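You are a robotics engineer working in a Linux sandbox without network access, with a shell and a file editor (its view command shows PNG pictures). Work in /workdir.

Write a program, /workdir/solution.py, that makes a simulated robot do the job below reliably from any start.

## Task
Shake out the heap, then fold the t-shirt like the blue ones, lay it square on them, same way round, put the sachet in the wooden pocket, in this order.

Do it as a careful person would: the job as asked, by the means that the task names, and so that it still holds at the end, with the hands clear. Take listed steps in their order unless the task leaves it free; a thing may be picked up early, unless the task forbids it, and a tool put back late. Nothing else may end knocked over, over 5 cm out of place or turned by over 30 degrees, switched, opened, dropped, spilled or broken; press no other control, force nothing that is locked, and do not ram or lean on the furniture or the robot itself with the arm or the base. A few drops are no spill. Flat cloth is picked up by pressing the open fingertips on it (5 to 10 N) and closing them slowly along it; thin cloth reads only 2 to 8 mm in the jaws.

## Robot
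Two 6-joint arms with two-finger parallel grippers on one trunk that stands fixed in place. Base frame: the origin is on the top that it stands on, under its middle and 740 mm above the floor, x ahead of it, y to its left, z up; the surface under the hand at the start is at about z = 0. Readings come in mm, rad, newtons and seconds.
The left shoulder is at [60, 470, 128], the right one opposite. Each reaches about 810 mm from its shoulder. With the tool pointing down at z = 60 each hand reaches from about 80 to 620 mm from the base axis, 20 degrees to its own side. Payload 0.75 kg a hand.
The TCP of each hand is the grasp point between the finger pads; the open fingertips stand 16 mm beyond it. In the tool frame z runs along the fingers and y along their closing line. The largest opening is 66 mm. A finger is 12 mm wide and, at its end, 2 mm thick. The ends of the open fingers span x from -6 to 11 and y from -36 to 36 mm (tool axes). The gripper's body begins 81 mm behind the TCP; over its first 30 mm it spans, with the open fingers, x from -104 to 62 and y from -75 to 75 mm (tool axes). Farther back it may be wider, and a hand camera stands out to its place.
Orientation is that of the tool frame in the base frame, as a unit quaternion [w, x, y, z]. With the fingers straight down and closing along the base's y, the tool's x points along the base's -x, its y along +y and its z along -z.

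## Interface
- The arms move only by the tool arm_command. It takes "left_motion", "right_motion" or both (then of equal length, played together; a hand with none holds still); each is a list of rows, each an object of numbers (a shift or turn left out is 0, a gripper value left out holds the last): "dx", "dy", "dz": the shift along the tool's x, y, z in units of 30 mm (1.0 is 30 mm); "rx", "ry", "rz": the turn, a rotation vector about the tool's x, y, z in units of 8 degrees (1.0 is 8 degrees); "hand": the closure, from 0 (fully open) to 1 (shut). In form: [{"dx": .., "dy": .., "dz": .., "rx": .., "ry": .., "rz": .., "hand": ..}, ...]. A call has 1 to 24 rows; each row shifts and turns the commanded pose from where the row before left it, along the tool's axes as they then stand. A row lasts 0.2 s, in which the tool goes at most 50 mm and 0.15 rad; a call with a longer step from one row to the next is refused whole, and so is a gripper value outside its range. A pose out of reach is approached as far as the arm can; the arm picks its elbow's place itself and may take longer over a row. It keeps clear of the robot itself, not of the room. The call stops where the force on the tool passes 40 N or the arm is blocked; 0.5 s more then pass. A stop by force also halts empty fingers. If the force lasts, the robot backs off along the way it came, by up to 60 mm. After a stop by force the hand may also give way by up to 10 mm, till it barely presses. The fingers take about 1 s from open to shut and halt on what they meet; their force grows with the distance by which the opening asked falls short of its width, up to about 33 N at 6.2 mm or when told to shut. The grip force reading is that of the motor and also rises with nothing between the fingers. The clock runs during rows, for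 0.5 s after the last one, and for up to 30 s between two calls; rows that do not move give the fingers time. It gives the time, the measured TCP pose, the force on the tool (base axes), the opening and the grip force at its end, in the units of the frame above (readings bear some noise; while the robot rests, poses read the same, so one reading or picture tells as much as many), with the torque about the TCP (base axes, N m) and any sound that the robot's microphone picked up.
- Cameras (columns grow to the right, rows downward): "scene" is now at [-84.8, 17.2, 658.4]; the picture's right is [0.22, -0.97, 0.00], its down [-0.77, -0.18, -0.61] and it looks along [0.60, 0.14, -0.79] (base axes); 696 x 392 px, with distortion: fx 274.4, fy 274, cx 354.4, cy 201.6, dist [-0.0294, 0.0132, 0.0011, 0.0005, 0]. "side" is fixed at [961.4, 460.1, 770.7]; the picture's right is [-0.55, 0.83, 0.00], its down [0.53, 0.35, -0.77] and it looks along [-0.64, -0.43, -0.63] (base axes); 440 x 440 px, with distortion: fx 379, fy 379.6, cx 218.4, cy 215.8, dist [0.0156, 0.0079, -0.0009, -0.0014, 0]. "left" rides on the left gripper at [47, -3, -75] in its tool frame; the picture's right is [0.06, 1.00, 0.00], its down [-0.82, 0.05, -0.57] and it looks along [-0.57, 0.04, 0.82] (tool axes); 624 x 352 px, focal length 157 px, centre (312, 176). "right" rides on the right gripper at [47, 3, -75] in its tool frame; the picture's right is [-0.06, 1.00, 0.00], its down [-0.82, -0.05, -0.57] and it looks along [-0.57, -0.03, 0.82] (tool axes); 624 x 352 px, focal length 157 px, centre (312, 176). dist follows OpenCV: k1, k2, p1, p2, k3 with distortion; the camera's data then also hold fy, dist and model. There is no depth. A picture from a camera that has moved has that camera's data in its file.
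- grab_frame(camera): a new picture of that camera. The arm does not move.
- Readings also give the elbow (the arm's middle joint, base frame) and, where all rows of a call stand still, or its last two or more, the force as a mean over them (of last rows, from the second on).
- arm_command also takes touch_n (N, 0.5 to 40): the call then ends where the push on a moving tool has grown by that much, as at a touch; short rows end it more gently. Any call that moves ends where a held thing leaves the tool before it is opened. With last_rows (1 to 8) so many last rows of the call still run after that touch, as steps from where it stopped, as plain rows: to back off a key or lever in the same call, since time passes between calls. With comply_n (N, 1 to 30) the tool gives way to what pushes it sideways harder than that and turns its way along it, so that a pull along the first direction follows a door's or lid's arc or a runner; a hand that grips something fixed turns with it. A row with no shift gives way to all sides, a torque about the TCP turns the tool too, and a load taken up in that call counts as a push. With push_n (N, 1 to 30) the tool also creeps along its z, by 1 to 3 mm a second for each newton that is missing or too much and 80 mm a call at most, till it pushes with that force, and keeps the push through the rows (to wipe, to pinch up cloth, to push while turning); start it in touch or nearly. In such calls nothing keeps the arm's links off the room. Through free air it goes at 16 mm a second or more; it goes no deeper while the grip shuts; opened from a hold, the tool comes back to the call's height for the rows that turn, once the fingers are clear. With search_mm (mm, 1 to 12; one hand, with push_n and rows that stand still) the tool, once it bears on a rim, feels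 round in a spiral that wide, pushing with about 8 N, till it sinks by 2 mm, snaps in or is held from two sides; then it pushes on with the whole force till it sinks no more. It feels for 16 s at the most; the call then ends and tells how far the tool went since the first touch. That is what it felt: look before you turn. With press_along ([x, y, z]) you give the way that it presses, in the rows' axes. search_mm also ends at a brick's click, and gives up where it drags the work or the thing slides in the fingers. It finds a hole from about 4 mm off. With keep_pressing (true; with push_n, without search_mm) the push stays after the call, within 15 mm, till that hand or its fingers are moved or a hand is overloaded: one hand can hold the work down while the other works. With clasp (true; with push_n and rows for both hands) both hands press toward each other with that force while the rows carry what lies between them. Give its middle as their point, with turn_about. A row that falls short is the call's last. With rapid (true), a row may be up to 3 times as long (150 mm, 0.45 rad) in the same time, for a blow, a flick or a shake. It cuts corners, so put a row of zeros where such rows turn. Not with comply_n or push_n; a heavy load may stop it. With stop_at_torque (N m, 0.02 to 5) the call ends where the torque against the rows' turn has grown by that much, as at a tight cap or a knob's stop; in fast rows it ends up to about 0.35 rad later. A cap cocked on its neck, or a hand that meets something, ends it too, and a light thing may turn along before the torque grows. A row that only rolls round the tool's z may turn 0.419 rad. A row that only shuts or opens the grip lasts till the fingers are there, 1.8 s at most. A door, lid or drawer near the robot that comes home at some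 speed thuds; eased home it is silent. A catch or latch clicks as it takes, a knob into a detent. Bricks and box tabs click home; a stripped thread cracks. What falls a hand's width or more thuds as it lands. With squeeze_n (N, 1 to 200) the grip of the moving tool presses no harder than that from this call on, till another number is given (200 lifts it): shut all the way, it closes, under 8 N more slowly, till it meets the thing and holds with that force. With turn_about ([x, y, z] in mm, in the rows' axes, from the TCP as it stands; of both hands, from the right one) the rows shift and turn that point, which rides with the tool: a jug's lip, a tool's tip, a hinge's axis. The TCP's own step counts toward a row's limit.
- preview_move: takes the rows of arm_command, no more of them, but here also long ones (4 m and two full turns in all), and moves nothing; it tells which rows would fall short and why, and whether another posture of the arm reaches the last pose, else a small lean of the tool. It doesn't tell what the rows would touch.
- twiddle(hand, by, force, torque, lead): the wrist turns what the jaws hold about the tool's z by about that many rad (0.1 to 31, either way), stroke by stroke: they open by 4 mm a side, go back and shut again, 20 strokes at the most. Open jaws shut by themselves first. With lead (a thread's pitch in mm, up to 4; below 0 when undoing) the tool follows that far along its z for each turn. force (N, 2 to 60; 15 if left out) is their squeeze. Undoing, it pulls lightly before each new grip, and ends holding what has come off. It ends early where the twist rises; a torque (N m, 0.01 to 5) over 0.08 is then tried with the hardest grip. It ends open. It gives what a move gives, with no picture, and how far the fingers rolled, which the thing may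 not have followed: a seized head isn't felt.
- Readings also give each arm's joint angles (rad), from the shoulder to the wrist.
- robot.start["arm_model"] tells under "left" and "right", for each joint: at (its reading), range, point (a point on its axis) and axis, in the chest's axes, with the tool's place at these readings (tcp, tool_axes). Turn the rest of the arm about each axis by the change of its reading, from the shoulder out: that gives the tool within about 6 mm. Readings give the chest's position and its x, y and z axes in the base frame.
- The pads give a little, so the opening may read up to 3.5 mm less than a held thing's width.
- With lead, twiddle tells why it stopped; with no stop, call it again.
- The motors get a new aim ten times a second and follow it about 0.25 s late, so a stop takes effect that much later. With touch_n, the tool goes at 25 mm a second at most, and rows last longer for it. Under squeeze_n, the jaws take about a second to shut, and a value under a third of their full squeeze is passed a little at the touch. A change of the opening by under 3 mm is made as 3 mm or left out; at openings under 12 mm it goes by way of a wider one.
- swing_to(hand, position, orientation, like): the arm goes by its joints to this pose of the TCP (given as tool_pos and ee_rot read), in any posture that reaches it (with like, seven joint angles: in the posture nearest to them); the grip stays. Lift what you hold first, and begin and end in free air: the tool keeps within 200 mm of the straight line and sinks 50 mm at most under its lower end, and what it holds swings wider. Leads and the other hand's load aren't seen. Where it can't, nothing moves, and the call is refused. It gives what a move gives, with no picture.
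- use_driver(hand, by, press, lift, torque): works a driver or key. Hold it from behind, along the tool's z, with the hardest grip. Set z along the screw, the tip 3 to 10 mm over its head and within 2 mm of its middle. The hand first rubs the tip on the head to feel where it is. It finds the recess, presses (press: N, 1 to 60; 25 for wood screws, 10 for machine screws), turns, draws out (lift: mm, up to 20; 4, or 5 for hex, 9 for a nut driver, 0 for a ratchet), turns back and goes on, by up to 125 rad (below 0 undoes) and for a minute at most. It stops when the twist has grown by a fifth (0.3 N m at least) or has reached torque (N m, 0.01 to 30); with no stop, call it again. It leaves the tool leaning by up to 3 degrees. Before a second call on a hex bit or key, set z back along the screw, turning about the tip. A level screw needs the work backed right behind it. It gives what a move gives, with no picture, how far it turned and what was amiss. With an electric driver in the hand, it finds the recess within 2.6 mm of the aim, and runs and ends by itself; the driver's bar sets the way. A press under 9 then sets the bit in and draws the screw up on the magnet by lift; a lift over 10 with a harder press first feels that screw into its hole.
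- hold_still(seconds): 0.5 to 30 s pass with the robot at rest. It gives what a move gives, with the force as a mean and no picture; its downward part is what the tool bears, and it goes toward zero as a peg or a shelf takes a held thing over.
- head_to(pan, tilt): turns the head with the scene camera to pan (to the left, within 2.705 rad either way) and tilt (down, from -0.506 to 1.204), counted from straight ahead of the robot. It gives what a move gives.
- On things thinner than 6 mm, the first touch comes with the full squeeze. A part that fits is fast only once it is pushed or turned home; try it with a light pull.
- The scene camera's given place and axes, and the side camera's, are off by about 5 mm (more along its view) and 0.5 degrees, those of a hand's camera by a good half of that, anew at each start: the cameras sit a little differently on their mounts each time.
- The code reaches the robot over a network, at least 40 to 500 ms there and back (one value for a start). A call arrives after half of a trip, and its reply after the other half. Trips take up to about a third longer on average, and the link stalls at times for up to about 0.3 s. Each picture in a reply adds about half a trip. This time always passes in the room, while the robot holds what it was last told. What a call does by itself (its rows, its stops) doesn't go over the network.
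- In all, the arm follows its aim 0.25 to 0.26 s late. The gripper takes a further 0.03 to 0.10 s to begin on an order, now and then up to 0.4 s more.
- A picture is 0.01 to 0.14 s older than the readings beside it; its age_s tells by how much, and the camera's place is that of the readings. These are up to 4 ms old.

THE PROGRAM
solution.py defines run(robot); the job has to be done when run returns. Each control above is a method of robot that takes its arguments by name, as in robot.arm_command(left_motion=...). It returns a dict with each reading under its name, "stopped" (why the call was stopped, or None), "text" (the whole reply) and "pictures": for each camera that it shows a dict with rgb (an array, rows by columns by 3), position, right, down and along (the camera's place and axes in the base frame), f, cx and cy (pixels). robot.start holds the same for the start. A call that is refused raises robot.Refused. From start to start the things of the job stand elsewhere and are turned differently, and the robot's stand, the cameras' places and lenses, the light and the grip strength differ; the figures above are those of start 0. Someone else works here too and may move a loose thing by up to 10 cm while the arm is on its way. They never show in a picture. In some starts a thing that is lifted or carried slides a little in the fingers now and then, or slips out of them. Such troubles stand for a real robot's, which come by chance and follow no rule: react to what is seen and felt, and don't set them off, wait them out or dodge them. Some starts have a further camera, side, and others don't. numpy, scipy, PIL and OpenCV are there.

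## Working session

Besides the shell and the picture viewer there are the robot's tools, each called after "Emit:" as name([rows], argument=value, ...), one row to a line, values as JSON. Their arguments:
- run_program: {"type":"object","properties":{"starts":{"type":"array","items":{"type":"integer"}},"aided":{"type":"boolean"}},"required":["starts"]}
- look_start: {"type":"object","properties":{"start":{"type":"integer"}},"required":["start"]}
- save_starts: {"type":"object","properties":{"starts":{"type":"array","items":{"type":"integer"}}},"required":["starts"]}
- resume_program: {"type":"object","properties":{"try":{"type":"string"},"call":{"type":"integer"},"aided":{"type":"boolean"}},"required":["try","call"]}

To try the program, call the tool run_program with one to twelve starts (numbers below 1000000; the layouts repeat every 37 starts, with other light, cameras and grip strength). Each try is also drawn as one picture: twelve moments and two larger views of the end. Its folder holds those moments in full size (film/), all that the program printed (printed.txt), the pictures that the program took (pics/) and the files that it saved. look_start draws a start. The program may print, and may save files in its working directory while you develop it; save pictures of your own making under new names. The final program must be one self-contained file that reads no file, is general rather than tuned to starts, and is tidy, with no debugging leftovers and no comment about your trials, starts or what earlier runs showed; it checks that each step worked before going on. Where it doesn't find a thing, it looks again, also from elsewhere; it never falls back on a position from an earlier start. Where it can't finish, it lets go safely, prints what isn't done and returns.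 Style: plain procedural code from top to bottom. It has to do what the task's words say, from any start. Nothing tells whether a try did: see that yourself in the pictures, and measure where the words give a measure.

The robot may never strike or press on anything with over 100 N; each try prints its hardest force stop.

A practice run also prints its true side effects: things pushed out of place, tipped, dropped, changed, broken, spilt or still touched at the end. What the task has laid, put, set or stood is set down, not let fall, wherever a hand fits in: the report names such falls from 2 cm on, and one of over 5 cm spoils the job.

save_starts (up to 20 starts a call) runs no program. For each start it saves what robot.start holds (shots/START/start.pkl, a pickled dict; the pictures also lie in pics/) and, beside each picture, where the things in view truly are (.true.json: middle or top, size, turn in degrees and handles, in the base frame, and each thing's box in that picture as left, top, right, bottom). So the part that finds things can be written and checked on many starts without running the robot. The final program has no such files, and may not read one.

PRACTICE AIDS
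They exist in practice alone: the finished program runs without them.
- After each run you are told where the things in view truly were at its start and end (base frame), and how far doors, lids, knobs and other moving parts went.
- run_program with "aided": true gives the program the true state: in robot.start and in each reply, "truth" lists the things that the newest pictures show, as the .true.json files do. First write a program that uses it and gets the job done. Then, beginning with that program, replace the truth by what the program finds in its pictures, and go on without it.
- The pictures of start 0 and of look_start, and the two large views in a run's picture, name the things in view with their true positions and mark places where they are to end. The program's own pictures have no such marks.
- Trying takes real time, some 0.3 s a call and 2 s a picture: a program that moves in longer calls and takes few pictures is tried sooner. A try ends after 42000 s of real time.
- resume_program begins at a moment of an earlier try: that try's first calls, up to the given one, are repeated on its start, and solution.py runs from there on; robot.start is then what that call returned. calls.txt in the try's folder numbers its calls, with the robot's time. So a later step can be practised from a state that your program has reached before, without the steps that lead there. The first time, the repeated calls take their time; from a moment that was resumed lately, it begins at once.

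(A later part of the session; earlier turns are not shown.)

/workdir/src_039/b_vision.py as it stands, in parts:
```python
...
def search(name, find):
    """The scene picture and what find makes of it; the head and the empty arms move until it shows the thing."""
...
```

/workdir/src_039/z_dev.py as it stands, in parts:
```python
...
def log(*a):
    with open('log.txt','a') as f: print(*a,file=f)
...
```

```bash
cd /workdir/runs; python3 ../dev/fin4.py 039_start16[6-9] 039_start17[01]; cp ../view/m.png ../view/m1.png;  python3 ../dev/fin4.py 039_start17[2-7]; cp ../view/m.png ../view/m2.png; cat ../dev/fin4.py
```

```text
"""fin4.py runs..: packet, hanging (side), on the pile from above, side crop"""
import sys,glob,re,os; sys.path.insert(0,'/workdir/dev'); sys.path.insert(0,'/workdir')
from tv import load
import numpy as np, cv2, solution as m
from st2 import times, at
from fin3 import view, crop, H
rows=[]
for r in sys.argv[1:]:
    L=open(r+'/log.txt').read(); g=re.findall(r'hang pile \[([^\]]*)\]',L); s=re.findall(r'frame \[([^\]]*)\] grips',L)
    if not g: continue
    pile=np.array(g[-1].split(),float); fr=np.array(s[-1].split(),float)
    tp=float(re.findall(r'== ([\d.]+) packet',L)[-1]); to=float(re.findall(r'== ([\d.]+) on pile',L)[-1])
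    row=[view(load(at(r,tp)),fr,20),view(load(at(r,to)),pile,62)]
    sd=[(t,f) for t,f in times(r) if 'side' in f and t<to+3]
    row.append(crop(load(sd[-1][1]),np.array([*pile[:2],45]),170) if sd else crop(load(at(r,to)),np.array([*pile[:2],45]),190))
    cv2.putText(row[0],r.split('start')[-1],(4,20),0,0.7,(0,0,255),2); rows+=row
n=int(os.environ.get('N',6))
while len(rows)%n: rows.append(rows[0]*0)
cv2.imwrite('/workdir/view/m.png',np.vstack([np.hstack(rows[i:i+n]) for i in range(0,len(rows),n)]))
```

View /workdir/view/m1.png

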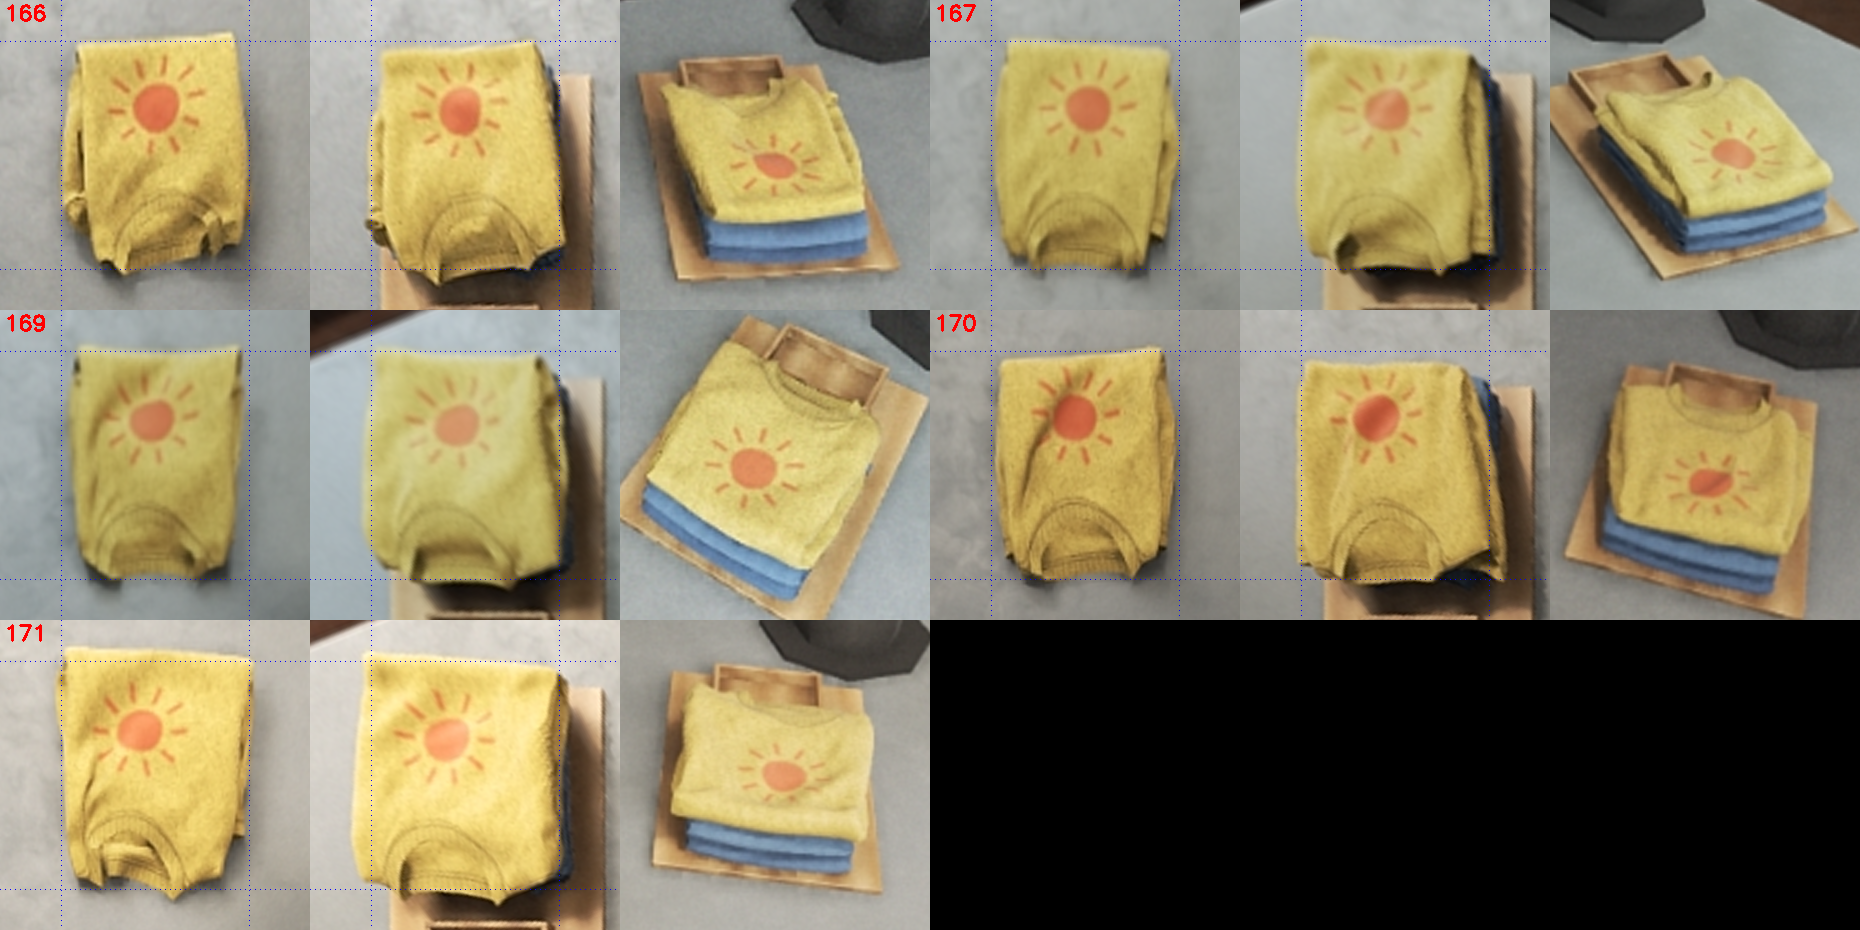

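View /workdir/view/m2.png

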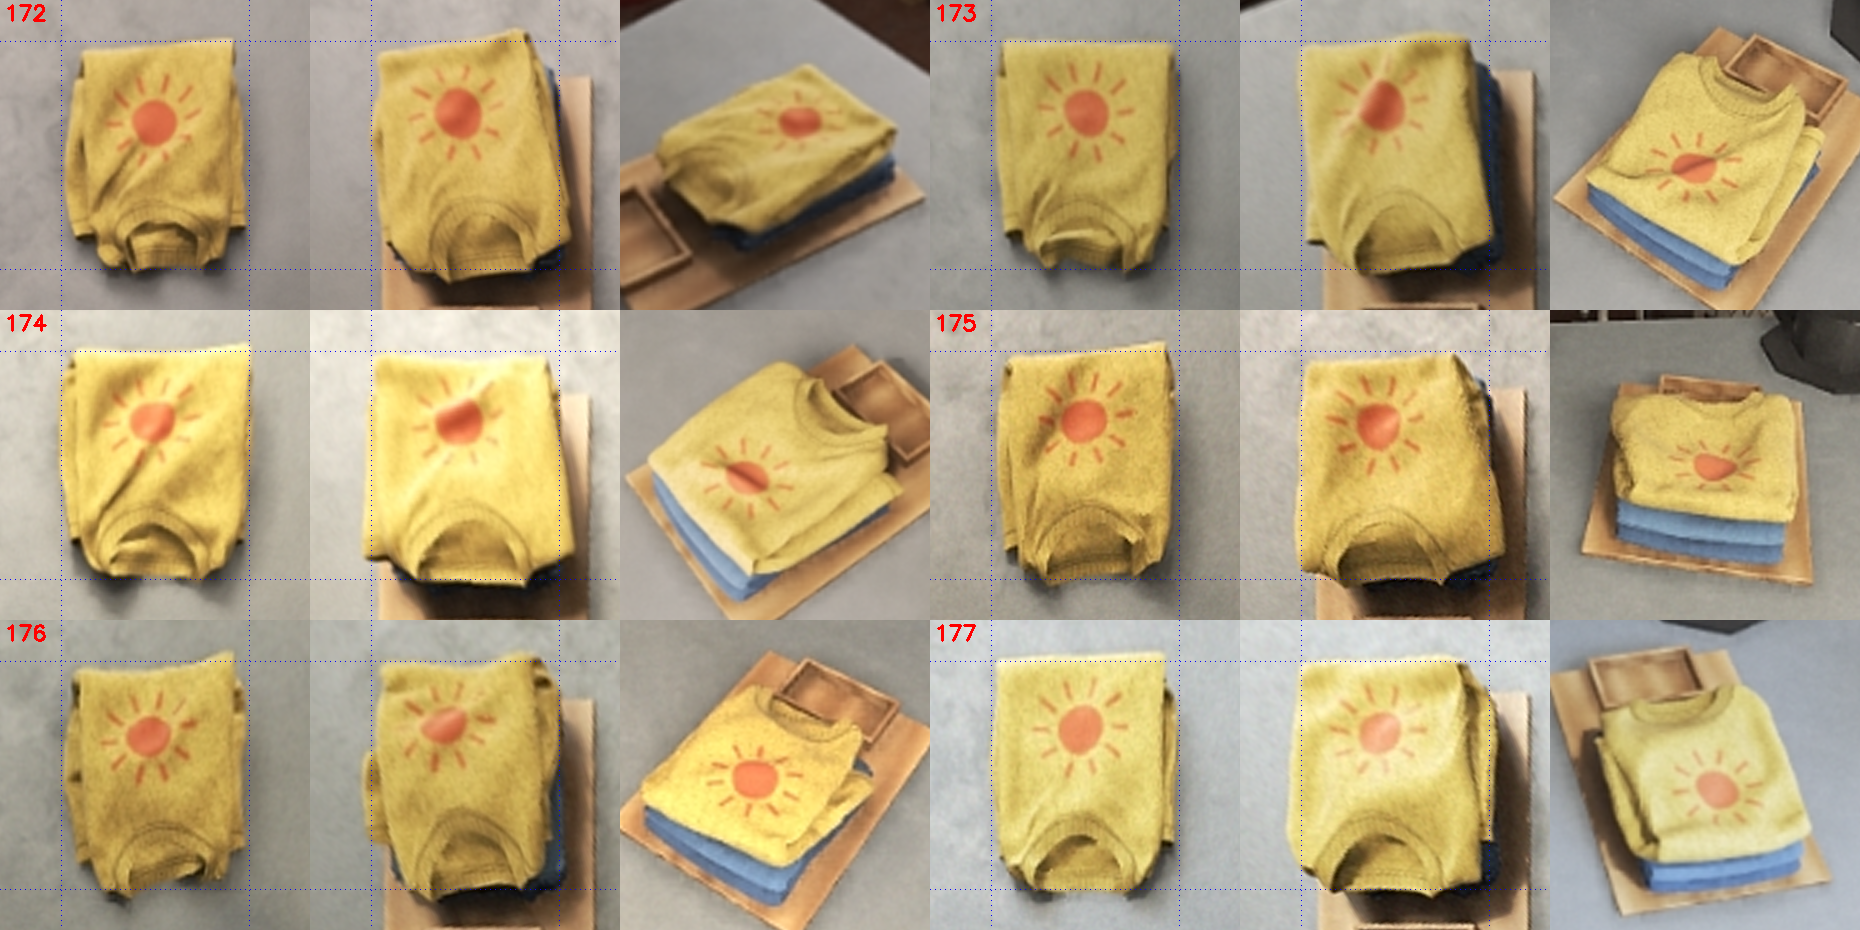

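```bash
cd /workdir/runs; cat ../dev/so.py; python3 ../dev/so.py 039_start168 039_start166; grep -E "shake out|frame |reach|hem span|tension|place|stretched" 039_start168/log.txt | cut -c1-150; grep -E "shake out|frame |reach|hem span|tension|place|stretched" 039_start166/log.txt | cut -c1-150
```

```text
"""so.py runs: the shirt at each look of shake_out"""
import sys,re,os; sys.path.insert(0,'/workdir/dev'); sys.path.insert(0,'/workdir')
from tv import load
import numpy as np, cv2, solution as m
from st2 import at
s=float(os.environ.get('S',2.6)); ims=[]; t0=float(os.environ.get('T',0))
for r in sys.argv[1:]:
    for t,mv,hem in re.findall(r"== ([\d.]+) shake out \[([^\]]*)\] hem (\S+)",open(r+'/log.txt').read()):
        if float(t)<t0: continue
        cam=load(at(r,float(t))); xx,yy=np.meshgrid(np.arange(700,30,-s),np.arange(380,-420,-s),indexing='ij')
        im=cv2.remap(cam['rgb'],m.project(cam,m.on_level(np.stack([xx,yy],-1),4)),None,cv2.INTER_LINEAR)[:,:,::-1].copy()
        cv2.putText(im,'%s %.0f %s %s'%(r.split('start')[-1],float(t),mv.split(',')[-1].strip(" '"),hem),(4,16),0,0.55,(0,0,255),2); ims.append(im)
n=1900//ims[0].shape[1]
while len(ims)%n: ims.append(ims[0]*0)
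cv2.imwrite('/workdir/view/m.png',np.vstack([np.hstack(ims[i:i+n]) for i in range(0,len(ims),n)]))
== 3.0 shake out [None] hem 11.6 area 30088.0 print False
   place [165. -50.] room 97
   stretched 221
== 35.1 shake out [None, 'spread'] hem 2.1 area 107860.0 print True
   place [120. -50.] room 48
   hem span 146 of 149
   tension -0.95
   frame [123.8 -38.8  -1.9] width 309 cover 1.0 sleeves 184
   reach [660, 589]
== 60.2 shake out [None, 'spread', 'hem'] hem 3.1 area 137752.0 print False
   place [120. -50.] room 48
   hem span 148 of 147
   tension -1.6
== 85.2 shake out [None, 'spread', 'hem', 'hem'] hem 2.8 area 128980.0 print False
   place [165. -50.] room 98
   stretched 203
== 108.6 shake out [None, 'spread', 'hem', 'hem', 'spread'] hem 1.5 area 99700.0 print False
   place [120. -50.] room 48
   hem span 151 of 155
   tension -1.25
== 149.9 shake out [None, 'spread', 'hem', 'hem', 'spread', 'hem'] hem 5.8 area 138204.0 print False
   place [165. -50.] room 98
   stretched 203
== 172.7 shake out [None, 'spread', 'hem', 'hem', 'spread', 'hem', 'spread'] hem 1.2 area 103420.0 print False
   place [120. -50.] room 48
   hem span 151 of 153
   tension -1.0
== 202.6 shake out [None, 'spread', 'hem', 'hem', 'spread', 'hem', 'spread', 'hem'] hem 4.7 area 134676.0 print False
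   place [165. -50.] room 98
   stretched 203
== 230.2 shake out [None, 'spread', 'hem', 'hem', 'spread', 'hem', 'spread', 'hem', 'spread'] hem 2.5 area 102584.0 print False
   place [120. -50.] room 47
   hem span 141 of 148
   tension -1.2
   frame [124.2 -35.2  -2.6] width 312 cover 1.0 sleeves 197
   reach [662, 587]
== 260.3 shake out [None, 'spread', 'hem', 'hem', 'spread', 'hem', 'spread', 'hem', 'spread', 'hem'] hem 2.7 area 138880.0 print False
   work place (np.float64(17.946850235366885), array([160., 230., -10.]))
    board = bring_board(work_place(S['home'], shirt), 22)
== 3.5 shake out [None] hem inf area 32108.0 print False
   place [165. -50.] room 122
   stretched 221
== 39.3 shake out [None, 'spread'] hem 1.6 area 108048.0 print False
   place [120. -50.] room 81
   hem span 138 of 154
   tension -1.2000000000000002
   frame [ 1.279e+02 -4.110e+01  1.000e-01] width 318 cover 1.0 sleeves 193
   reach [653, 601]
== 72.3 shake out [None, 'spread', 'hem'] hem 2.4 area 143044.0 print False
   place [120. -50.] room 81
   hem span 136 of 153
   tension -1.6500000000000001
   frame [129.3 -47.2   5.2] width 312 cover 0.997 sleeves 196
   reach [628, 624]
== 102.6 shake out [None, 'spread', 'hem', 'hem'] hem 3.7 area 133392.0 print False
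   work place (np.float64(12.65473639817412), array([160., 230., -10.]))
   half [119.  90.] frame [261.  -45.9   0. ] grips {'left': array([78., 50.]), 'right': array([ 87., -52.])}
== 256.3 sachet [ 521. -363.  127.] in pocket frame 224 -758
== 280.7 sachet [257.  18. 177.] in pocket frame -75 -404
== 296.8 sachet [313.  41. 178.] in pocket frame -22 -376
== 324.5 sachet [376. 411.  82.] in pocket frame 4 -2
```

View /workdir/view/m.png

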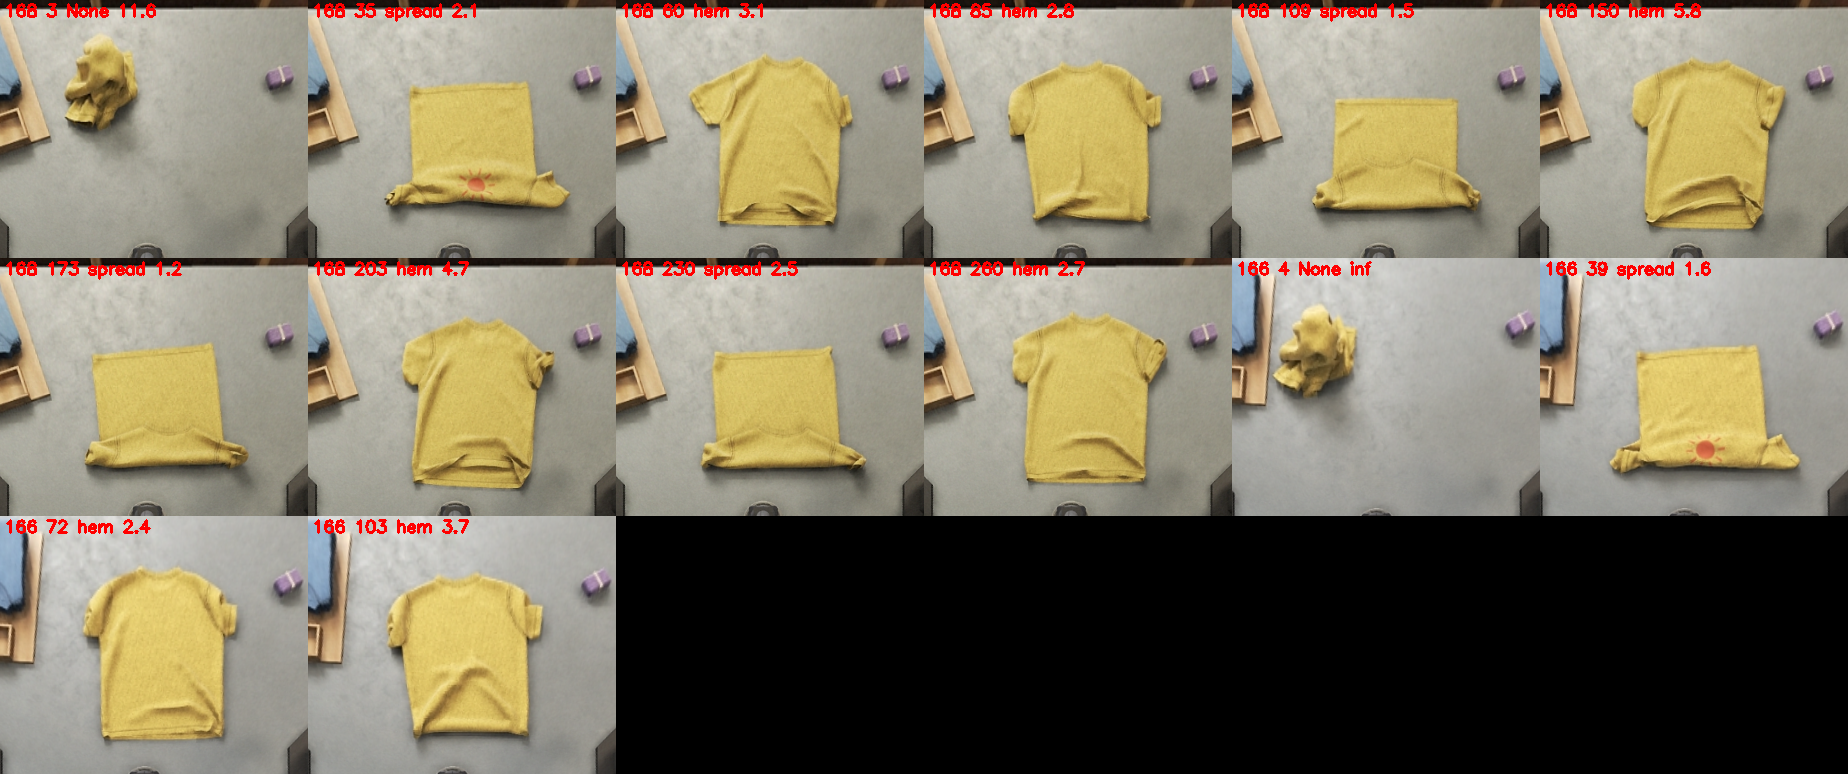

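```bash
cd /workdir/runs; cat ../dev/slv.py; python3 ../dev/slv.py 036_start* 037_start* 038_start* 039_start* 2>&1 | tail -60
```

```text
"""slv.py runs: flat stage measures against the result on the pile"""
import sys,glob,re,os; sys.path.insert(0,'/workdir/dev'); sys.path.insert(0,'/workdir')
from tv import load
import numpy as np, cv2, solution as m
from st2 import times, at
from multiprocessing import Pool
def f(r):
    L=open(r+'/log.txt').read(); m.S['table']=m.find_table(load([f for t,f in times(r) if 'scene' in f and t>1][0]))
    a=re.search(r"== ([\d.]+) sides waist",L); b=re.search(r"== ([\d.]+) on pile",L)
    if not(a and b) or len(re.findall('packet',L[:b.start()]))>1: return
    cam=load(at(r,float(a[1]))); sh=m.find_shirt(cam); mis,hem=m.find_hem(sh); fr=m.flat_frame(sh,hem,0)
    if fr is None: return
    E=[m.half_outline(sh,fr,h) for h in m.HANDS]; reach=[e[e[:,0]>235,1].max() for e in E]; w=m.centred(sh,fr,25,215)[1]
    pile=np.array(re.findall(r'hang pile \[([^\]]*)\]',L)[0].split(),float); c2=load(at(r,float(b[1]))); shirt=m.find_laid_shirt(c2,pile)
    sides = [m.side_line(m.half_outline(shirt, pile, hand), -60, 85) @ (1, u) for hand in m.HANDS for u in (-60, 85)]
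    return min(reach),f"{r[:3]} {r[-3:]} reach {reach[0]:.0f} {reach[1]:.0f} width {w:.0f} area {sh.sum()*4} mis {mis:.1f} -> rough {m.roughness(c2,pile):.2f} larger {sides[0]+sides[2]-197:.0f} {sides[1]+sides[3]-194:.0f}"
with Pool(8) as P:
    for x in sorted(x for x in P.map(f,sys.argv[1:]) if x): print(x[1])
037 151 reach 177 214 width 315 area 139364 mis 2.7 -> rough 0.27 larger 29 17
036 178 reach 181 206 width 311 area 138644 mis 3.3 -> rough 0.28 larger 22 -23
036 129 reach 213 184 width 305 area 132132 mis 3.3 -> rough 0.35 larger 5 -31
037 149 reach 244 187 width 320 area 144320 mis 2.9 -> rough 1.22 larger 13 -6
037 148 reach 199 194 width 303 area 131096 mis 4.1 -> rough 1.28 larger 96 14
038 163 reach 219 195 width 316 area 143060 mis 3.7 -> rough 0.24 larger 11 8
038 156 reach 236 195 width 316 area 142728 mis 3.2 -> rough 0.33 larger 12 -11
038 155 reach 216 196 width 318 area 141640 mis 1.6 -> rough 0.30 larger -4 -9
039 166 reach 196 209 width 312 area 133392 mis 3.7 -> rough 0.29 larger 1 -28
038 161 reach 197 213 width 317 area 141280 mis 2.8 -> rough 0.41 larger 15 1
039 176 reach 203 211 width 312 area 142040 mis 3.7 -> rough 0.44 larger -12 -15
036 140 reach 236 204 width 311 area 142824 mis 3.4 -> rough 0.46 larger -5 -42
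037 150 reach 226 205 width 317 area 141200 mis 1.9 -> rough 0.79 larger -13 -30
039 167 reach 214 208 width 317 area 143492 mis 2.9 -> rough 0.24 larger -1 -18
036 133 reach 219 209 width 314 area 137780 mis 2.0 -> rough 0.43 larger -7 -35
036 130 reach 219 209 width 316 area 141704 mis 2.3 -> rough 0.31 larger 4 -17
037 143 reach 210 235 width 318 area 145076 mis 2.0 -> rough 0.32 larger 40 13
037 142 reach 211 215 width 319 area 144696 mis 1.7 -> rough 0.53 larger 30 26
036 132 reach 241 215 width 312 area 144556 mis 2.9 -> rough 0.36 larger 1 -7
037 144 reach 230 216 width 320 area 145188 mis 2.7 -> rough 0.05 larger 8 -0
039 177 reach 216 222 width 317 area 144984 mis 3.0 -> rough 0.33 larger 9 2
037 153 reach 223 218 width 317 area 143784 mis 2.2 -> rough 0.57 larger 11 -16
038 160 reach 218 225 width 323 area 148912 mis 2.7 -> rough 0.70 larger 17 11
038 159 reach 219 240 width 316 area 145352 mis 3.2 -> rough 0.17 larger 10 -10
036 134 reach 247 220 width 322 area 149352 mis 2.7 -> rough 0.24 larger -1 -16
039 175 reach 223 222 width 318 area 144540 mis 3.4 -> rough 0.47 larger 8 -23
039 173 reach 222 228 width 315 area 146304 mis 2.6 -> rough 0.56 larger -19 -23
036 138 reach 228 222 width 315 area 147300 mis 2.9 -> rough 0.25 larger 11 4
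036 135 reach 230 224 width 315 area 146712 mis 2.4 -> rough 0.26 larger 5 -24
039 171 reach 244 224 width 324 area 151496 mis 3.1 -> rough 0.20 larger 7 6
036 136 reach 225 243 width 318 area 148888 mis 2.1 -> rough 0.44 larger -1 -14
039 169 reach 227 240 width 317 area 149204 mis 2.7 -> rough 0.21 larger 7 -6
038 154 reach 240 230 width 314 area 147060 mis 2.7 -> rough 0.18 larger 5 -12
038 162 reach 232 232 width 307 area 142988 mis 3.4 -> rough 0.24 larger 8 -11
039 170 reach 244 232 width 311 area 146128 mis 2.4 -> rough 0.38 larger 11 -17
038 164 reach 233 242 width 318 area 150600 mis 2.2 -> rough 0.37 larger 19 3
039 172 reach 233 243 width 312 area 147556 mis 3.6 -> rough 0.37 larger -5 -25
037 146 reach 245 235 width 321 area 154012 mis 2.7 -> rough 0.34 larger 33 3
037 145 reach 235 243 width 319 area 148552 mis 2.7 -> rough 0.22 larger 2 -4
039 174 reach 238 237 width 317 area 148248 mis 2.4 -> rough 0.42 larger 9 -13
036 137 reach 245 237 width 321 area 150800 mis 1.8 -> rough 0.44 larger 8 -11
037 152 reach 242 238 width 323 area 152088 mis 1.9 -> rough 0.19 larger 14 -2
037 147 reach 248 242 width 322 area 152024 mis 2.2 -> rough 0.34 larger 14 2
```

```bash
cd /workdir/runs; for d in 038_start* 039_start*; do echo -n "$d "; grep -A1 "on pile" $d/log.txt | grep truth | head -1 | cut -c1-330; done; grep -h "neat" 038_start*/log.txt | tr '\n' ';'; grep -A3 "on pile" 039_start172/log.txt
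```

```text
038_start154       truth {'centre': [357.0, 199.0, 62.0], 'corners': [[242.0, 121.0, 59.0], [439.0, 96.0, 69.0], [462.0, 276.0, 58.0], [287.0, 313.0, 59.0]], 'top_z': 83.0, 'own_corners': [[266.0, 167.0, 57.0], [298.0, 280.0, 62.0], [309.0, 148.0, 67.0], [324.0, 244.0, 55.0]], 'lies_open': 0.29, 'neck': [244.0, 219.0, 51.0]}
038_start155       truth {'centre': [376.0, 236.0, 62.0], 'corners': [[241.0, 197.0, 69.0], [433.0, 122.0, 61.0], [500.0, 286.0, 63.0], [338.0, 369.0, 50.0]], 'top_z': 81.0, 'own_corners': [[272.0, 235.0, 61.0], [319.0, 322.0, 56.0], [356.0, 198.0, 69.0], [365.0, 255.0, 57.0]], 'lies_open': 0.29, 'neck': [267.0, 278.0, 50.0]}
038_start156       truth {'centre': [367.0, 231.0, 61.0], 'corners': [[244.0, 155.0, 58.0], [436.0, 120.0, 66.0], [479.0, 295.0, 55.0], [292.0, 347.0, 55.0]], 'top_z': 83.0, 'own_corners': [[265.0, 216.0, 55.0], [324.0, 310.0, 65.0], [323.0, 204.0, 67.0], [325.0, 265.0, 55.0]], 'lies_open': 0.3, 'neck': [255.0, 264.0, 51.0]}
038_start157 038_start158 038_start159       truth {'centre': [358.0, 231.0, 63.0], 'corners': [[231.0, 174.0, 62.0], [428.0, 130.0, 78.0], [469.0, 296.0, 55.0], [285.0, 347.0, 58.0]], 'top_z': 88.0, 'own_corners': [[273.0, 211.0, 61.0], [300.0, 301.0, 59.0], [304.0, 210.0, 77.0], [351.0, 238.0, 58.0]], 'lies_open': 0.29, 'neck': [249.0, 267.0, 51.0]}
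038_start160       truth {'centre': [387.0, 222.0, 63.0], 'corners': [[260.0, 193.0, 75.0], [432.0, 99.0, 74.0], [509.0, 255.0, 63.0], [344.0, 360.0, 49.0]], 'top_z': 88.0, 'own_corners': [[294.0, 230.0, 64.0], [328.0, 270.0, 61.0], [346.0, 228.0, 60.0], [380.0, 236.0, 63.0]], 'lies_open': 0.3, 'neck': [283.0, 284.0, 49.0]}
038_start161       truth {'centre': [386.0, 242.0, 63.0], 'corners': [[248.0, 200.0, 56.0], [445.0, 137.0, 80.0], [509.0, 277.0, 74.0], [321.0, 370.0, 60.0]], 'top_z': 90.0, 'own_corners': [[313.0, 230.0, 58.0], [327.0, 310.0, 60.0], [332.0, 220.0, 73.0], [364.0, 276.0, 61.0]], 'lies_open': 0.3, 'neck': [281.0, 304.0, 51.0]}
038_start162       truth {'centre': [367.0, 214.0, 62.0], 'corners': [[247.0, 147.0, 50.0], [443.0, 109.0, 64.0], [479.0, 268.0, 72.0], [294.0, 322.0, 59.0]], 'top_z': 83.0, 'own_corners': [[265.0, 192.0, 60.0], [301.0, 281.0, 55.0], [331.0, 184.0, 69.0], [346.0, 243.0, 65.0]], 'lies_open': 0.28, 'neck': [256.0, 237.0, 51.0]}
038_start163       truth {'centre': [379.0, 227.0, 63.0], 'corners': [[252.0, 179.0, 63.0], [428.0, 112.0, 61.0], [496.0, 283.0, 62.0], [311.0, 348.0, 58.0]], 'top_z': 91.0, 'own_corners': [[283.0, 211.0, 54.0], [317.0, 291.0, 58.0], [339.0, 203.0, 74.0], [349.0, 247.0, 68.0]], 'lies_open': 0.29, 'neck': [271.0, 276.0, 51.0]}
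038_start164       truth {'centre': [371.0, 226.0, 63.0], 'corners': [[241.0, 163.0, 59.0], [425.0, 108.0, 67.0], [490.0, 257.0, 59.0], [320.0, 353.0, 52.0]], 'top_z': 86.0, 'own_corners': [[252.0, 191.0, 58.0], [301.0, 283.0, 63.0], [315.0, 221.0, 63.0], [359.0, 271.0, 58.0]], 'lies_open': 0.29, 'neck': [276.0, 278.0, 50.0]}
038_start165       truth {'centre': [365.0, 236.0, 62.0], 'corners': [[237.0, 175.0, 53.0], [412.0, 110.0, 59.0], [486.0, 279.0, 68.0], [327.0, 371.0, 52.0]], 'top_z': 87.0, 'own_corners': [[292.0, 321.0, 52.0], [276.0, 245.0, 59.0], [343.0, 267.0, 54.0], [313.0, 212.0, 64.0]], 'lies_open': 0.29, 'neck': [268.0, 277.0, 54.0]}
039_start166       truth {'centre': [339.0, 187.0, 64.0], 'corners': [[229.0, 107.0, 76.0], [428.0, 103.0, 76.0], [444.0, 255.0, 59.0], [242.0, 276.0, 62.0]], 'top_z': 89.0, 'own_corners': [[245.0, 133.0, 68.0], [271.0, 249.0, 66.0], [310.0, 134.0, 78.0], [324.0, 221.0, 64.0]], 'lies_open': 0.27, 'neck': [231.0, 196.0, 51.0]}
039_start167       truth {'centre': [379.0, 243.0, 63.0], 'corners': [[249.0, 195.0, 49.0], [431.0, 131.0, 62.0], [500.0, 273.0, 66.0], [317.0, 363.0, 54.0]], 'top_z': 83.0, 'own_corners': [[267.0, 241.0, 53.0], [322.0, 294.0, 61.0], [336.0, 201.0, 75.0], [377.0, 286.0, 71.0]], 'lies_open': 0.27, 'neck': [277.0, 292.0, 51.0]}
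039_start168 039_start169       truth {'centre': [367.0, 233.0, 63.0], 'corners': [[234.0, 186.0, 70.0], [428.0, 122.0, 68.0], [489.0, 270.0, 58.0], [303.0, 353.0, 55.0]], 'top_z': 87.0, 'own_corners': [[271.0, 223.0, 56.0], [316.0, 278.0, 63.0], [308.0, 201.0, 74.0], [343.0, 269.0, 59.0]], 'lies_open': 0.28, 'neck': [266.0, 285.0, 50.0]}
039_start170       truth {'centre': [390.0, 232.0, 62.0], 'corners': [[243.0, 177.0, 56.0], [453.0, 127.0, 61.0], [512.0, 270.0, 63.0], [343.0, 364.0, 55.0]], 'top_z': 81.0, 'own_corners': [[243.0, 177.0, 56.0], [326.0, 296.0, 62.0], [356.0, 189.0, 66.0], [371.0, 271.0, 55.0]], 'lies_open': 0.29, 'neck': [289.0, 277.0, 51.0]}
039_start171       truth {'centre': [351.0, 243.0, 61.0], 'corners': [[212.0, 208.0, 71.0], [397.0, 116.0, 54.0], [480.0, 280.0, 66.0], [291.0, 382.0, 52.0]], 'top_z': 84.0, 'own_corners': [[263.0, 237.0, 60.0], [296.0, 285.0, 58.0], [291.0, 231.0, 67.0], [314.0, 270.0, 59.0]], 'lies_open': 0.31, 'neck': [249.0, 307.0, 50.0]}
039_start172       truth {'centre': [331.0, 194.0, 62.0], 'corners': [[220.0, 266.0, 69.0], [226.0, 109.0, 65.0], [431.0, 114.0, 70.0], [436.0, 263.0, 58.0]], 'top_z': 86.0, 'own_corners': [[243.0, 149.0, 52.0], [264.0, 238.0, 55.0], [276.0, 146.0, 74.0], [296.0, 244.0, 58.0]], 'lies_open': 0.27, 'neck': [215.0, 199.0, 51.0]}
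039_start173       truth {'centre': [386.0, 246.0, 62.0], 'corners': [[257.0, 194.0, 70.0], [451.0, 136.0, 65.0], [504.0, 293.0, 64.0], [327.0, 365.0, 60.0]], 'top_z': 81.0, 'own_corners': [[300.0, 258.0, 55.0], [316.0, 305.0, 59.0], [367.0, 194.0, 62.0], [373.0, 296.0, 58.0]], 'lies_open': 0.27, 'neck': [271.0, 277.0, 51.0]}
039_start174       truth {'centre': [403.0, 162.0, 62.0], 'corners': [[297.0, 72.0, 60.0], [489.0, 68.0, 55.0], [508.0, 238.0, 58.0], [328.0, 284.0, 57.0]], 'top_z': 82.0, 'own_corners': [[312.0, 135.0, 60.0], [327.0, 219.0, 56.0], [371.0, 111.0, 70.0], [375.0, 190.0, 54.0]], 'lies_open': 0.29, 'neck': [289.0, 176.0, 53.0]}
039_start175       truth {'centre': [362.0, 205.0, 63.0], 'corners': [[252.0, 122.0, 59.0], [442.0, 111.0, 67.0], [474.0, 267.0, 57.0], [281.0, 319.0, 72.0]], 'top_z': 88.0, 'own_corners': [[273.0, 195.0, 66.0], [292.0, 251.0, 58.0], [308.0, 178.0, 69.0], [311.0, 227.0, 54.0]], 'lies_open': 0.28, 'neck': [261.0, 239.0, 51.0]}
039_start176       truth {'centre': [376.0, 198.0, 66.0], 'corners': [[248.0, 153.0, 64.0], [453.0, 101.0, 61.0], [475.0, 253.0, 76.0], [264.0, 285.0, 55.0]], 'top_z': 91.0, 'own_corners': [[294.0, 162.0, 59.0], [316.0, 251.0, 60.0], [352.0, 166.0, 70.0], [373.0, 223.0, 63.0]], 'lies_open': 0.26, 'neck': [256.0, 217.0, 51.0]}
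039_start177       truth {'centre': [360.0, 224.0, 65.0], 'corners': [[231.0, 178.0, 54.0], [426.0, 120.0, 72.0], [471.0, 273.0, 76.0], [280.0, 335.0, 65.0]], 'top_z': 90.0, 'own_corners': [[292.0, 213.0, 63.0], [290.0, 287.0, 62.0], [314.0, 190.0, 83.0], [357.0, 252.0, 54.0]], 'lies_open': 0.28, 'neck': [253.0, 273.0, 51.0]}
   neat 0.91 188;   neat 0.93 195;   neat 0.92 190;   neat 0.9 183;   MISHAP RuntimeError: the t-shirt is not folded neatly;   neat 0.87 198;   MISHAP RuntimeError: the t-shirt is not folded neatly;   neat 0.77 210;   MISHAP RuntimeError: the t-shirt is not folded neatly;   neat 0.9 189;   neat 0.88 186;   neat 0.85 190;   neat 0.92 181;   neat 0.85 188;   neat 0.9 185;   neat 0.89 179;   neat 0.9 189;== 186.4 on pile: near far left left right right [ 12.   9.  -7.  -6.  10. -14.] rough 0.37
      truth {'centre': [331.0, 194.0, 62.0], 'corners': [[220.0, 266.0, 69.0], [226.0, 109.0, 65.0], [431.0, 114.0, 70.0], [436.0, 263.0, 58.0]], 'top_z': 86.0, 'own_corners': [[243.0, 149.0, 52.0], [264.0, 238.0, 55.0], [276.0, 146.0, 74.0], [296.0, 244.0, 58.0]], 'lies_open': 0.27, 'neck': [215.0, 199.0, 51.0]}
       [{'centre': [381.0, -456.0, 11.0], 'yaw': 12.0, 'tilt': 0}, {'top': [154.0, 230.0, 8.0], 'yaw': 80.0}, {'centre': [329.0, 198.0, 39.0], 'yaw': 81.0, 'tilt': 0}, {'centre': [329.0, 209.0, 18.0], 'yaw': 80.0, 'tilt': 0}]
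== 186.4 board [158.6 233.   -9.2] goal [216.2 362.5 -12.1]
```

```bash
cd /workdir; ls dev
```

```text
base2.py
base3.py
base4.py
chk2.py
chkp.py
cm.py
col.py
crop.py
cz.py
dry.py
dry2.py
dry3.py
dry4.py
dry5.py
dry6.py
dry7.py
dryx.py
e1.py
e2.py
e3.py
eb.py
ed.py
edit27.py
ex.py
exp1.py
expo.py
fake.py
fin.py
fin2.py
fin3.py
fin4.py
fpin.py
fstat.py
h13.py
hang.py
hang2.py
hc.py
hg.py
hp.py
job3.py
job4.py
job_s.py
layouts.py
lays.py
lays2.py
lib.py
mk.sh
mkexp.py
mont.py
offs.py
overview.py
own.py
packs.py
pin.py
pk.py
plc.py
prof.py
ps.py
pst.py
pst2.py
pst3.py
reg.npy
reg.py
reg2.py
rs.py
run007.py
runner.py
seq.py
sh.py
sheet.py
slv.py
sm.py
so.py
sq.py
sst.py
st2.py
strips.py
t1.py
t10.py
t2.py
t3.py
t4.py
t5.py
t6.py
t7.py
t8.py
t9.py
task.py
task2.py
task3.py
task4.py
tops.py
tv.py
vision.py
vision2.py
wd.py
wstat.py
zoom.py
```

```bash
cd /workdir/runs; cat > ../dev/tc.py <<'E'
"""tc.py runs: true corners of the shirt on the pile, in the top blue shirt's frame"""
import sys,re,ast,numpy as np
A=[]
for r in sys.argv[1:]:
    L=open(r+'/log.txt').read(); g=re.search(r"on pile.*\n\s+truth (.*)\n\s+(\[.*)",L)
    if not g: continue
    t=ast.literal_eval(g[1]); b=[x for x in ast.literal_eval(g[2]) if 'centre' in x and x['centre'][2]>35]
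    if not b: continue
    b=b[0]; a=np.radians(b['yaw']-90); M=np.array([[np.cos(a),-np.sin(a)],[np.sin(a),np.cos(a)]])
    c=(np.array(t['corners'])[:,:2]-b['centre'][:2])@M; n=(np.array(t['neck'][:2])-b['centre'][:2])@M
    q=np.array([c[(c@d).argmax()] for d in((-1,1),(-1,-1),(1,1),(1,-1))])
    A.append([q[0,1]-q[1,1],q[2,1]-q[3,1],q[2,0]-q[0,0],q[3,0]-q[1,0]])
    print(r[:3],r[-3:],'NL NR FL FR',*[f'({x:4.0f},{y:4.0f})' for x,y in q],' w near far %.0f %.0f  len %.0f %.0f'%tuple(A[-1]),'neck',np.round(n),'top',t['top_z'])
print(np.mean(A,0).round(),np.std(A,0).round())
E
python3 ../dev/tc.py 037_start*;python3 ../dev/tc.py 038_start*; python3 ../dev/tc.py 039_start*
```

```text
037 142 NL NR FL FR (-106, 102) ( -93,-104) ( 109,  93) (  93, -88)  w near far 206 180  len 215 185 neck [-116.    7.] top 90.0
037 143 NL NR FL FR ( -99, 111) (-104,-101) ( 100, 108) (  97, -84)  w near far 212 192  len 199 201 neck [-118.    3.] top 85.0
037 144 NL NR FL FR (-104,  85) (-100,-102) (  99,  94) ( 103, -90)  w near far 187 184  len 203 202 neck [-116.    7.] top 84.0
037 145 NL NR FL FR (-100,  85) ( -95, -89) (  96,  90) ( 105, -90)  w near far 174 181  len 196 199 neck [-105.    7.] top 84.0
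037 146 NL NR FL FR ( -93, 102) ( -99,-116) ( 106,  90) (  82, -85)  w near far 218 175  len 199 180 neck [-119.   21.] top 88.0
037 147 NL NR FL FR ( -96, 110) (-112, -89) ( 110,  83) (  82, -97)  w near far 199 180  len 206 194 neck [-116.   28.] top 83.0
037 148 NL NR FL FR (-106, 117) (-109, -96) (  99,  88) (  76,-101)  w near far 214 189  len 205 185 neck [-111.   83.] top 92.0
037 149 NL NR FL FR ( -92, 115) ( -71,-108) (  92,  84) ( 104, -90)  w near far 223 174  len 184 174 neck [-107.  -10.] top 90.0
037 150 NL NR FL FR (-131,  52) (-123, -89) (  99,  86) (  83, -87)  w near far 141 173  len 230 205 neck [-124.  -15.] top 90.0
037 151 NL NR FL FR ( -88, 110) ( -96, -93) ( 105,  86) ( 101,-102)  w near far 203 188  len 194 198 neck [-112.   18.] top 88.0
037 152 NL NR FL FR (-106,  96) ( -90,-107) (  93,  90) ( 100, -90)  w near far 203 181  len 200 190 neck [-112.   -9.] top 81.0
037 153 NL NR FL FR ( -78, 119) ( -95,-103) (  99,  94) ( 112, -83)  w near far 222 177  len 177 206 neck [-114.    7.] top 84.0
[200. 181. 201. 193.] [22.  6. 13. 10.]
038 154 NL NR FL FR ( -86,  94) ( -83,-103) (  92, 100) ( 114, -80)  w near far 197 180  len 179 197 neck [-105.   -8.] top 83.0
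038 155 NL NR FL FR ( -83, 108) (-105, -88) (  99,  95) ( 101, -82)  w near far 196 177  len 182 206 neck [-113.   -3.] top 81.0
038 156 NL NR FL FR (-100,  88) ( -87,-109) (  94,  97) ( 107, -83)  w near far 197 180  len 194 193 neck [-110.   -2.] top 83.0
038 159 NL NR FL FR ( -96,  88) ( -97, -93) (  95,  93) ( 104, -78)  w near far 181 171  len 191 201 neck [-107.    1.] top 88.0
038 160 NL NR FL FR (-102, 105) ( -98, -82) (  93,  90) (  98, -84)  w near far 187 174  len 195 196 neck [-121.   10.] top 88.0
038 161 NL NR FL FR ( -96,  94) (-100, -91) ( 113,  78) ( 106, -76)  w near far 185 154  len 209 206 neck [-109.   18.] top 90.0
038 162 NL NR FL FR ( -95,  86) ( -89, -95) (  97,  88) ( 109, -74)  w near far 181 163  len 193 199 neck [-107.   -6.] top 83.0
038 163 NL NR FL FR (-107,  80) ( -92, -99) (  89,  95) (  96, -88)  w near far 178 184  len 195 188 neck [-114.   -3.] top 91.0
038 164 NL NR FL FR (-100, 102) (-102,-104) (  94,  77) (  90, -86)  w near far 206 162  len 194 191 neck [-112.   16.] top 86.0
038 165 NL NR FL FR ( -85, 108) ( -88,-108) (  98,  88) (  99, -96)  w near far 216 184  len 183 186 neck [-101.   -2.] top 87.0
[192. 173. 191. 196.] [11. 10.  8.  7.]
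039 166 NL NR FL FR (-115,  64) ( -98,-105) (  88,  78) (  98, -74)  w near far 169 152  len 203 197 neck [-112.  -17.] top 89.0
039 167 NL NR FL FR ( -96,  92) ( -96, -90) ( 107,  77) (  96, -81)  w near far 181 158  len 203 193 neck [-107.   11.] top 83.0
039 169 NL NR FL FR (-103,  88) (-105, -93) ( 100,  80) (  99, -80)  w near far 181 160  len 204 204 neck [-112.   11.] top 87.0
039 170 NL NR FL FR ( -94, 107) (-113,-105) (  98,  86) ( 100, -68)  w near far 211 155  len 192 213 neck [-110.    6.] top 81.0
039 171 NL NR FL FR (-102, 111) (-113, -80) ( 111,  83) (  93, -99)  w near far 191 183  len 213 206 neck [-114.   26.] top 84.0
039 172 NL NR FL FR (-118,  50) ( -88,-104) (  96,  81) ( 114, -67)  w near far 154 148  len 214 202 neck [-113.  -17.] top 86.0
039 173 NL NR FL FR ( -90,  90) ( -91, -95) ( 101,  89) ( 111, -76)  w near far 185 165  len 191 202 neck [-109.  -13.] top 81.0
039 174 NL NR FL FR ( -91, 105) ( -88,-109) (  94,  88) ( 102, -83)  w near far 214 171  len 185 190 neck [-112.   -8.] top 82.0
039 175 NL NR FL FR (-109,  90) ( -86,-108) (  91,  90) ( 100, -69)  w near far 198 159  len 200 186 neck [-108.    7.] top 88.0
039 176 NL NR FL FR (-112,  64) (-103, -69) ( 101,  73) ( 108, -81)  w near far 133 153  len 213 211 neck [-107.   -5.] top 91.0
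039 177 NL NR FL FR (-104,  83) (-102, -81) (  97,  83) ( 102, -76)  w near far 164 159  len 201 203 neck [-110.   16.] top 90.0
[180. 160. 202. 201.] [23.  9.  9.  8.]
```

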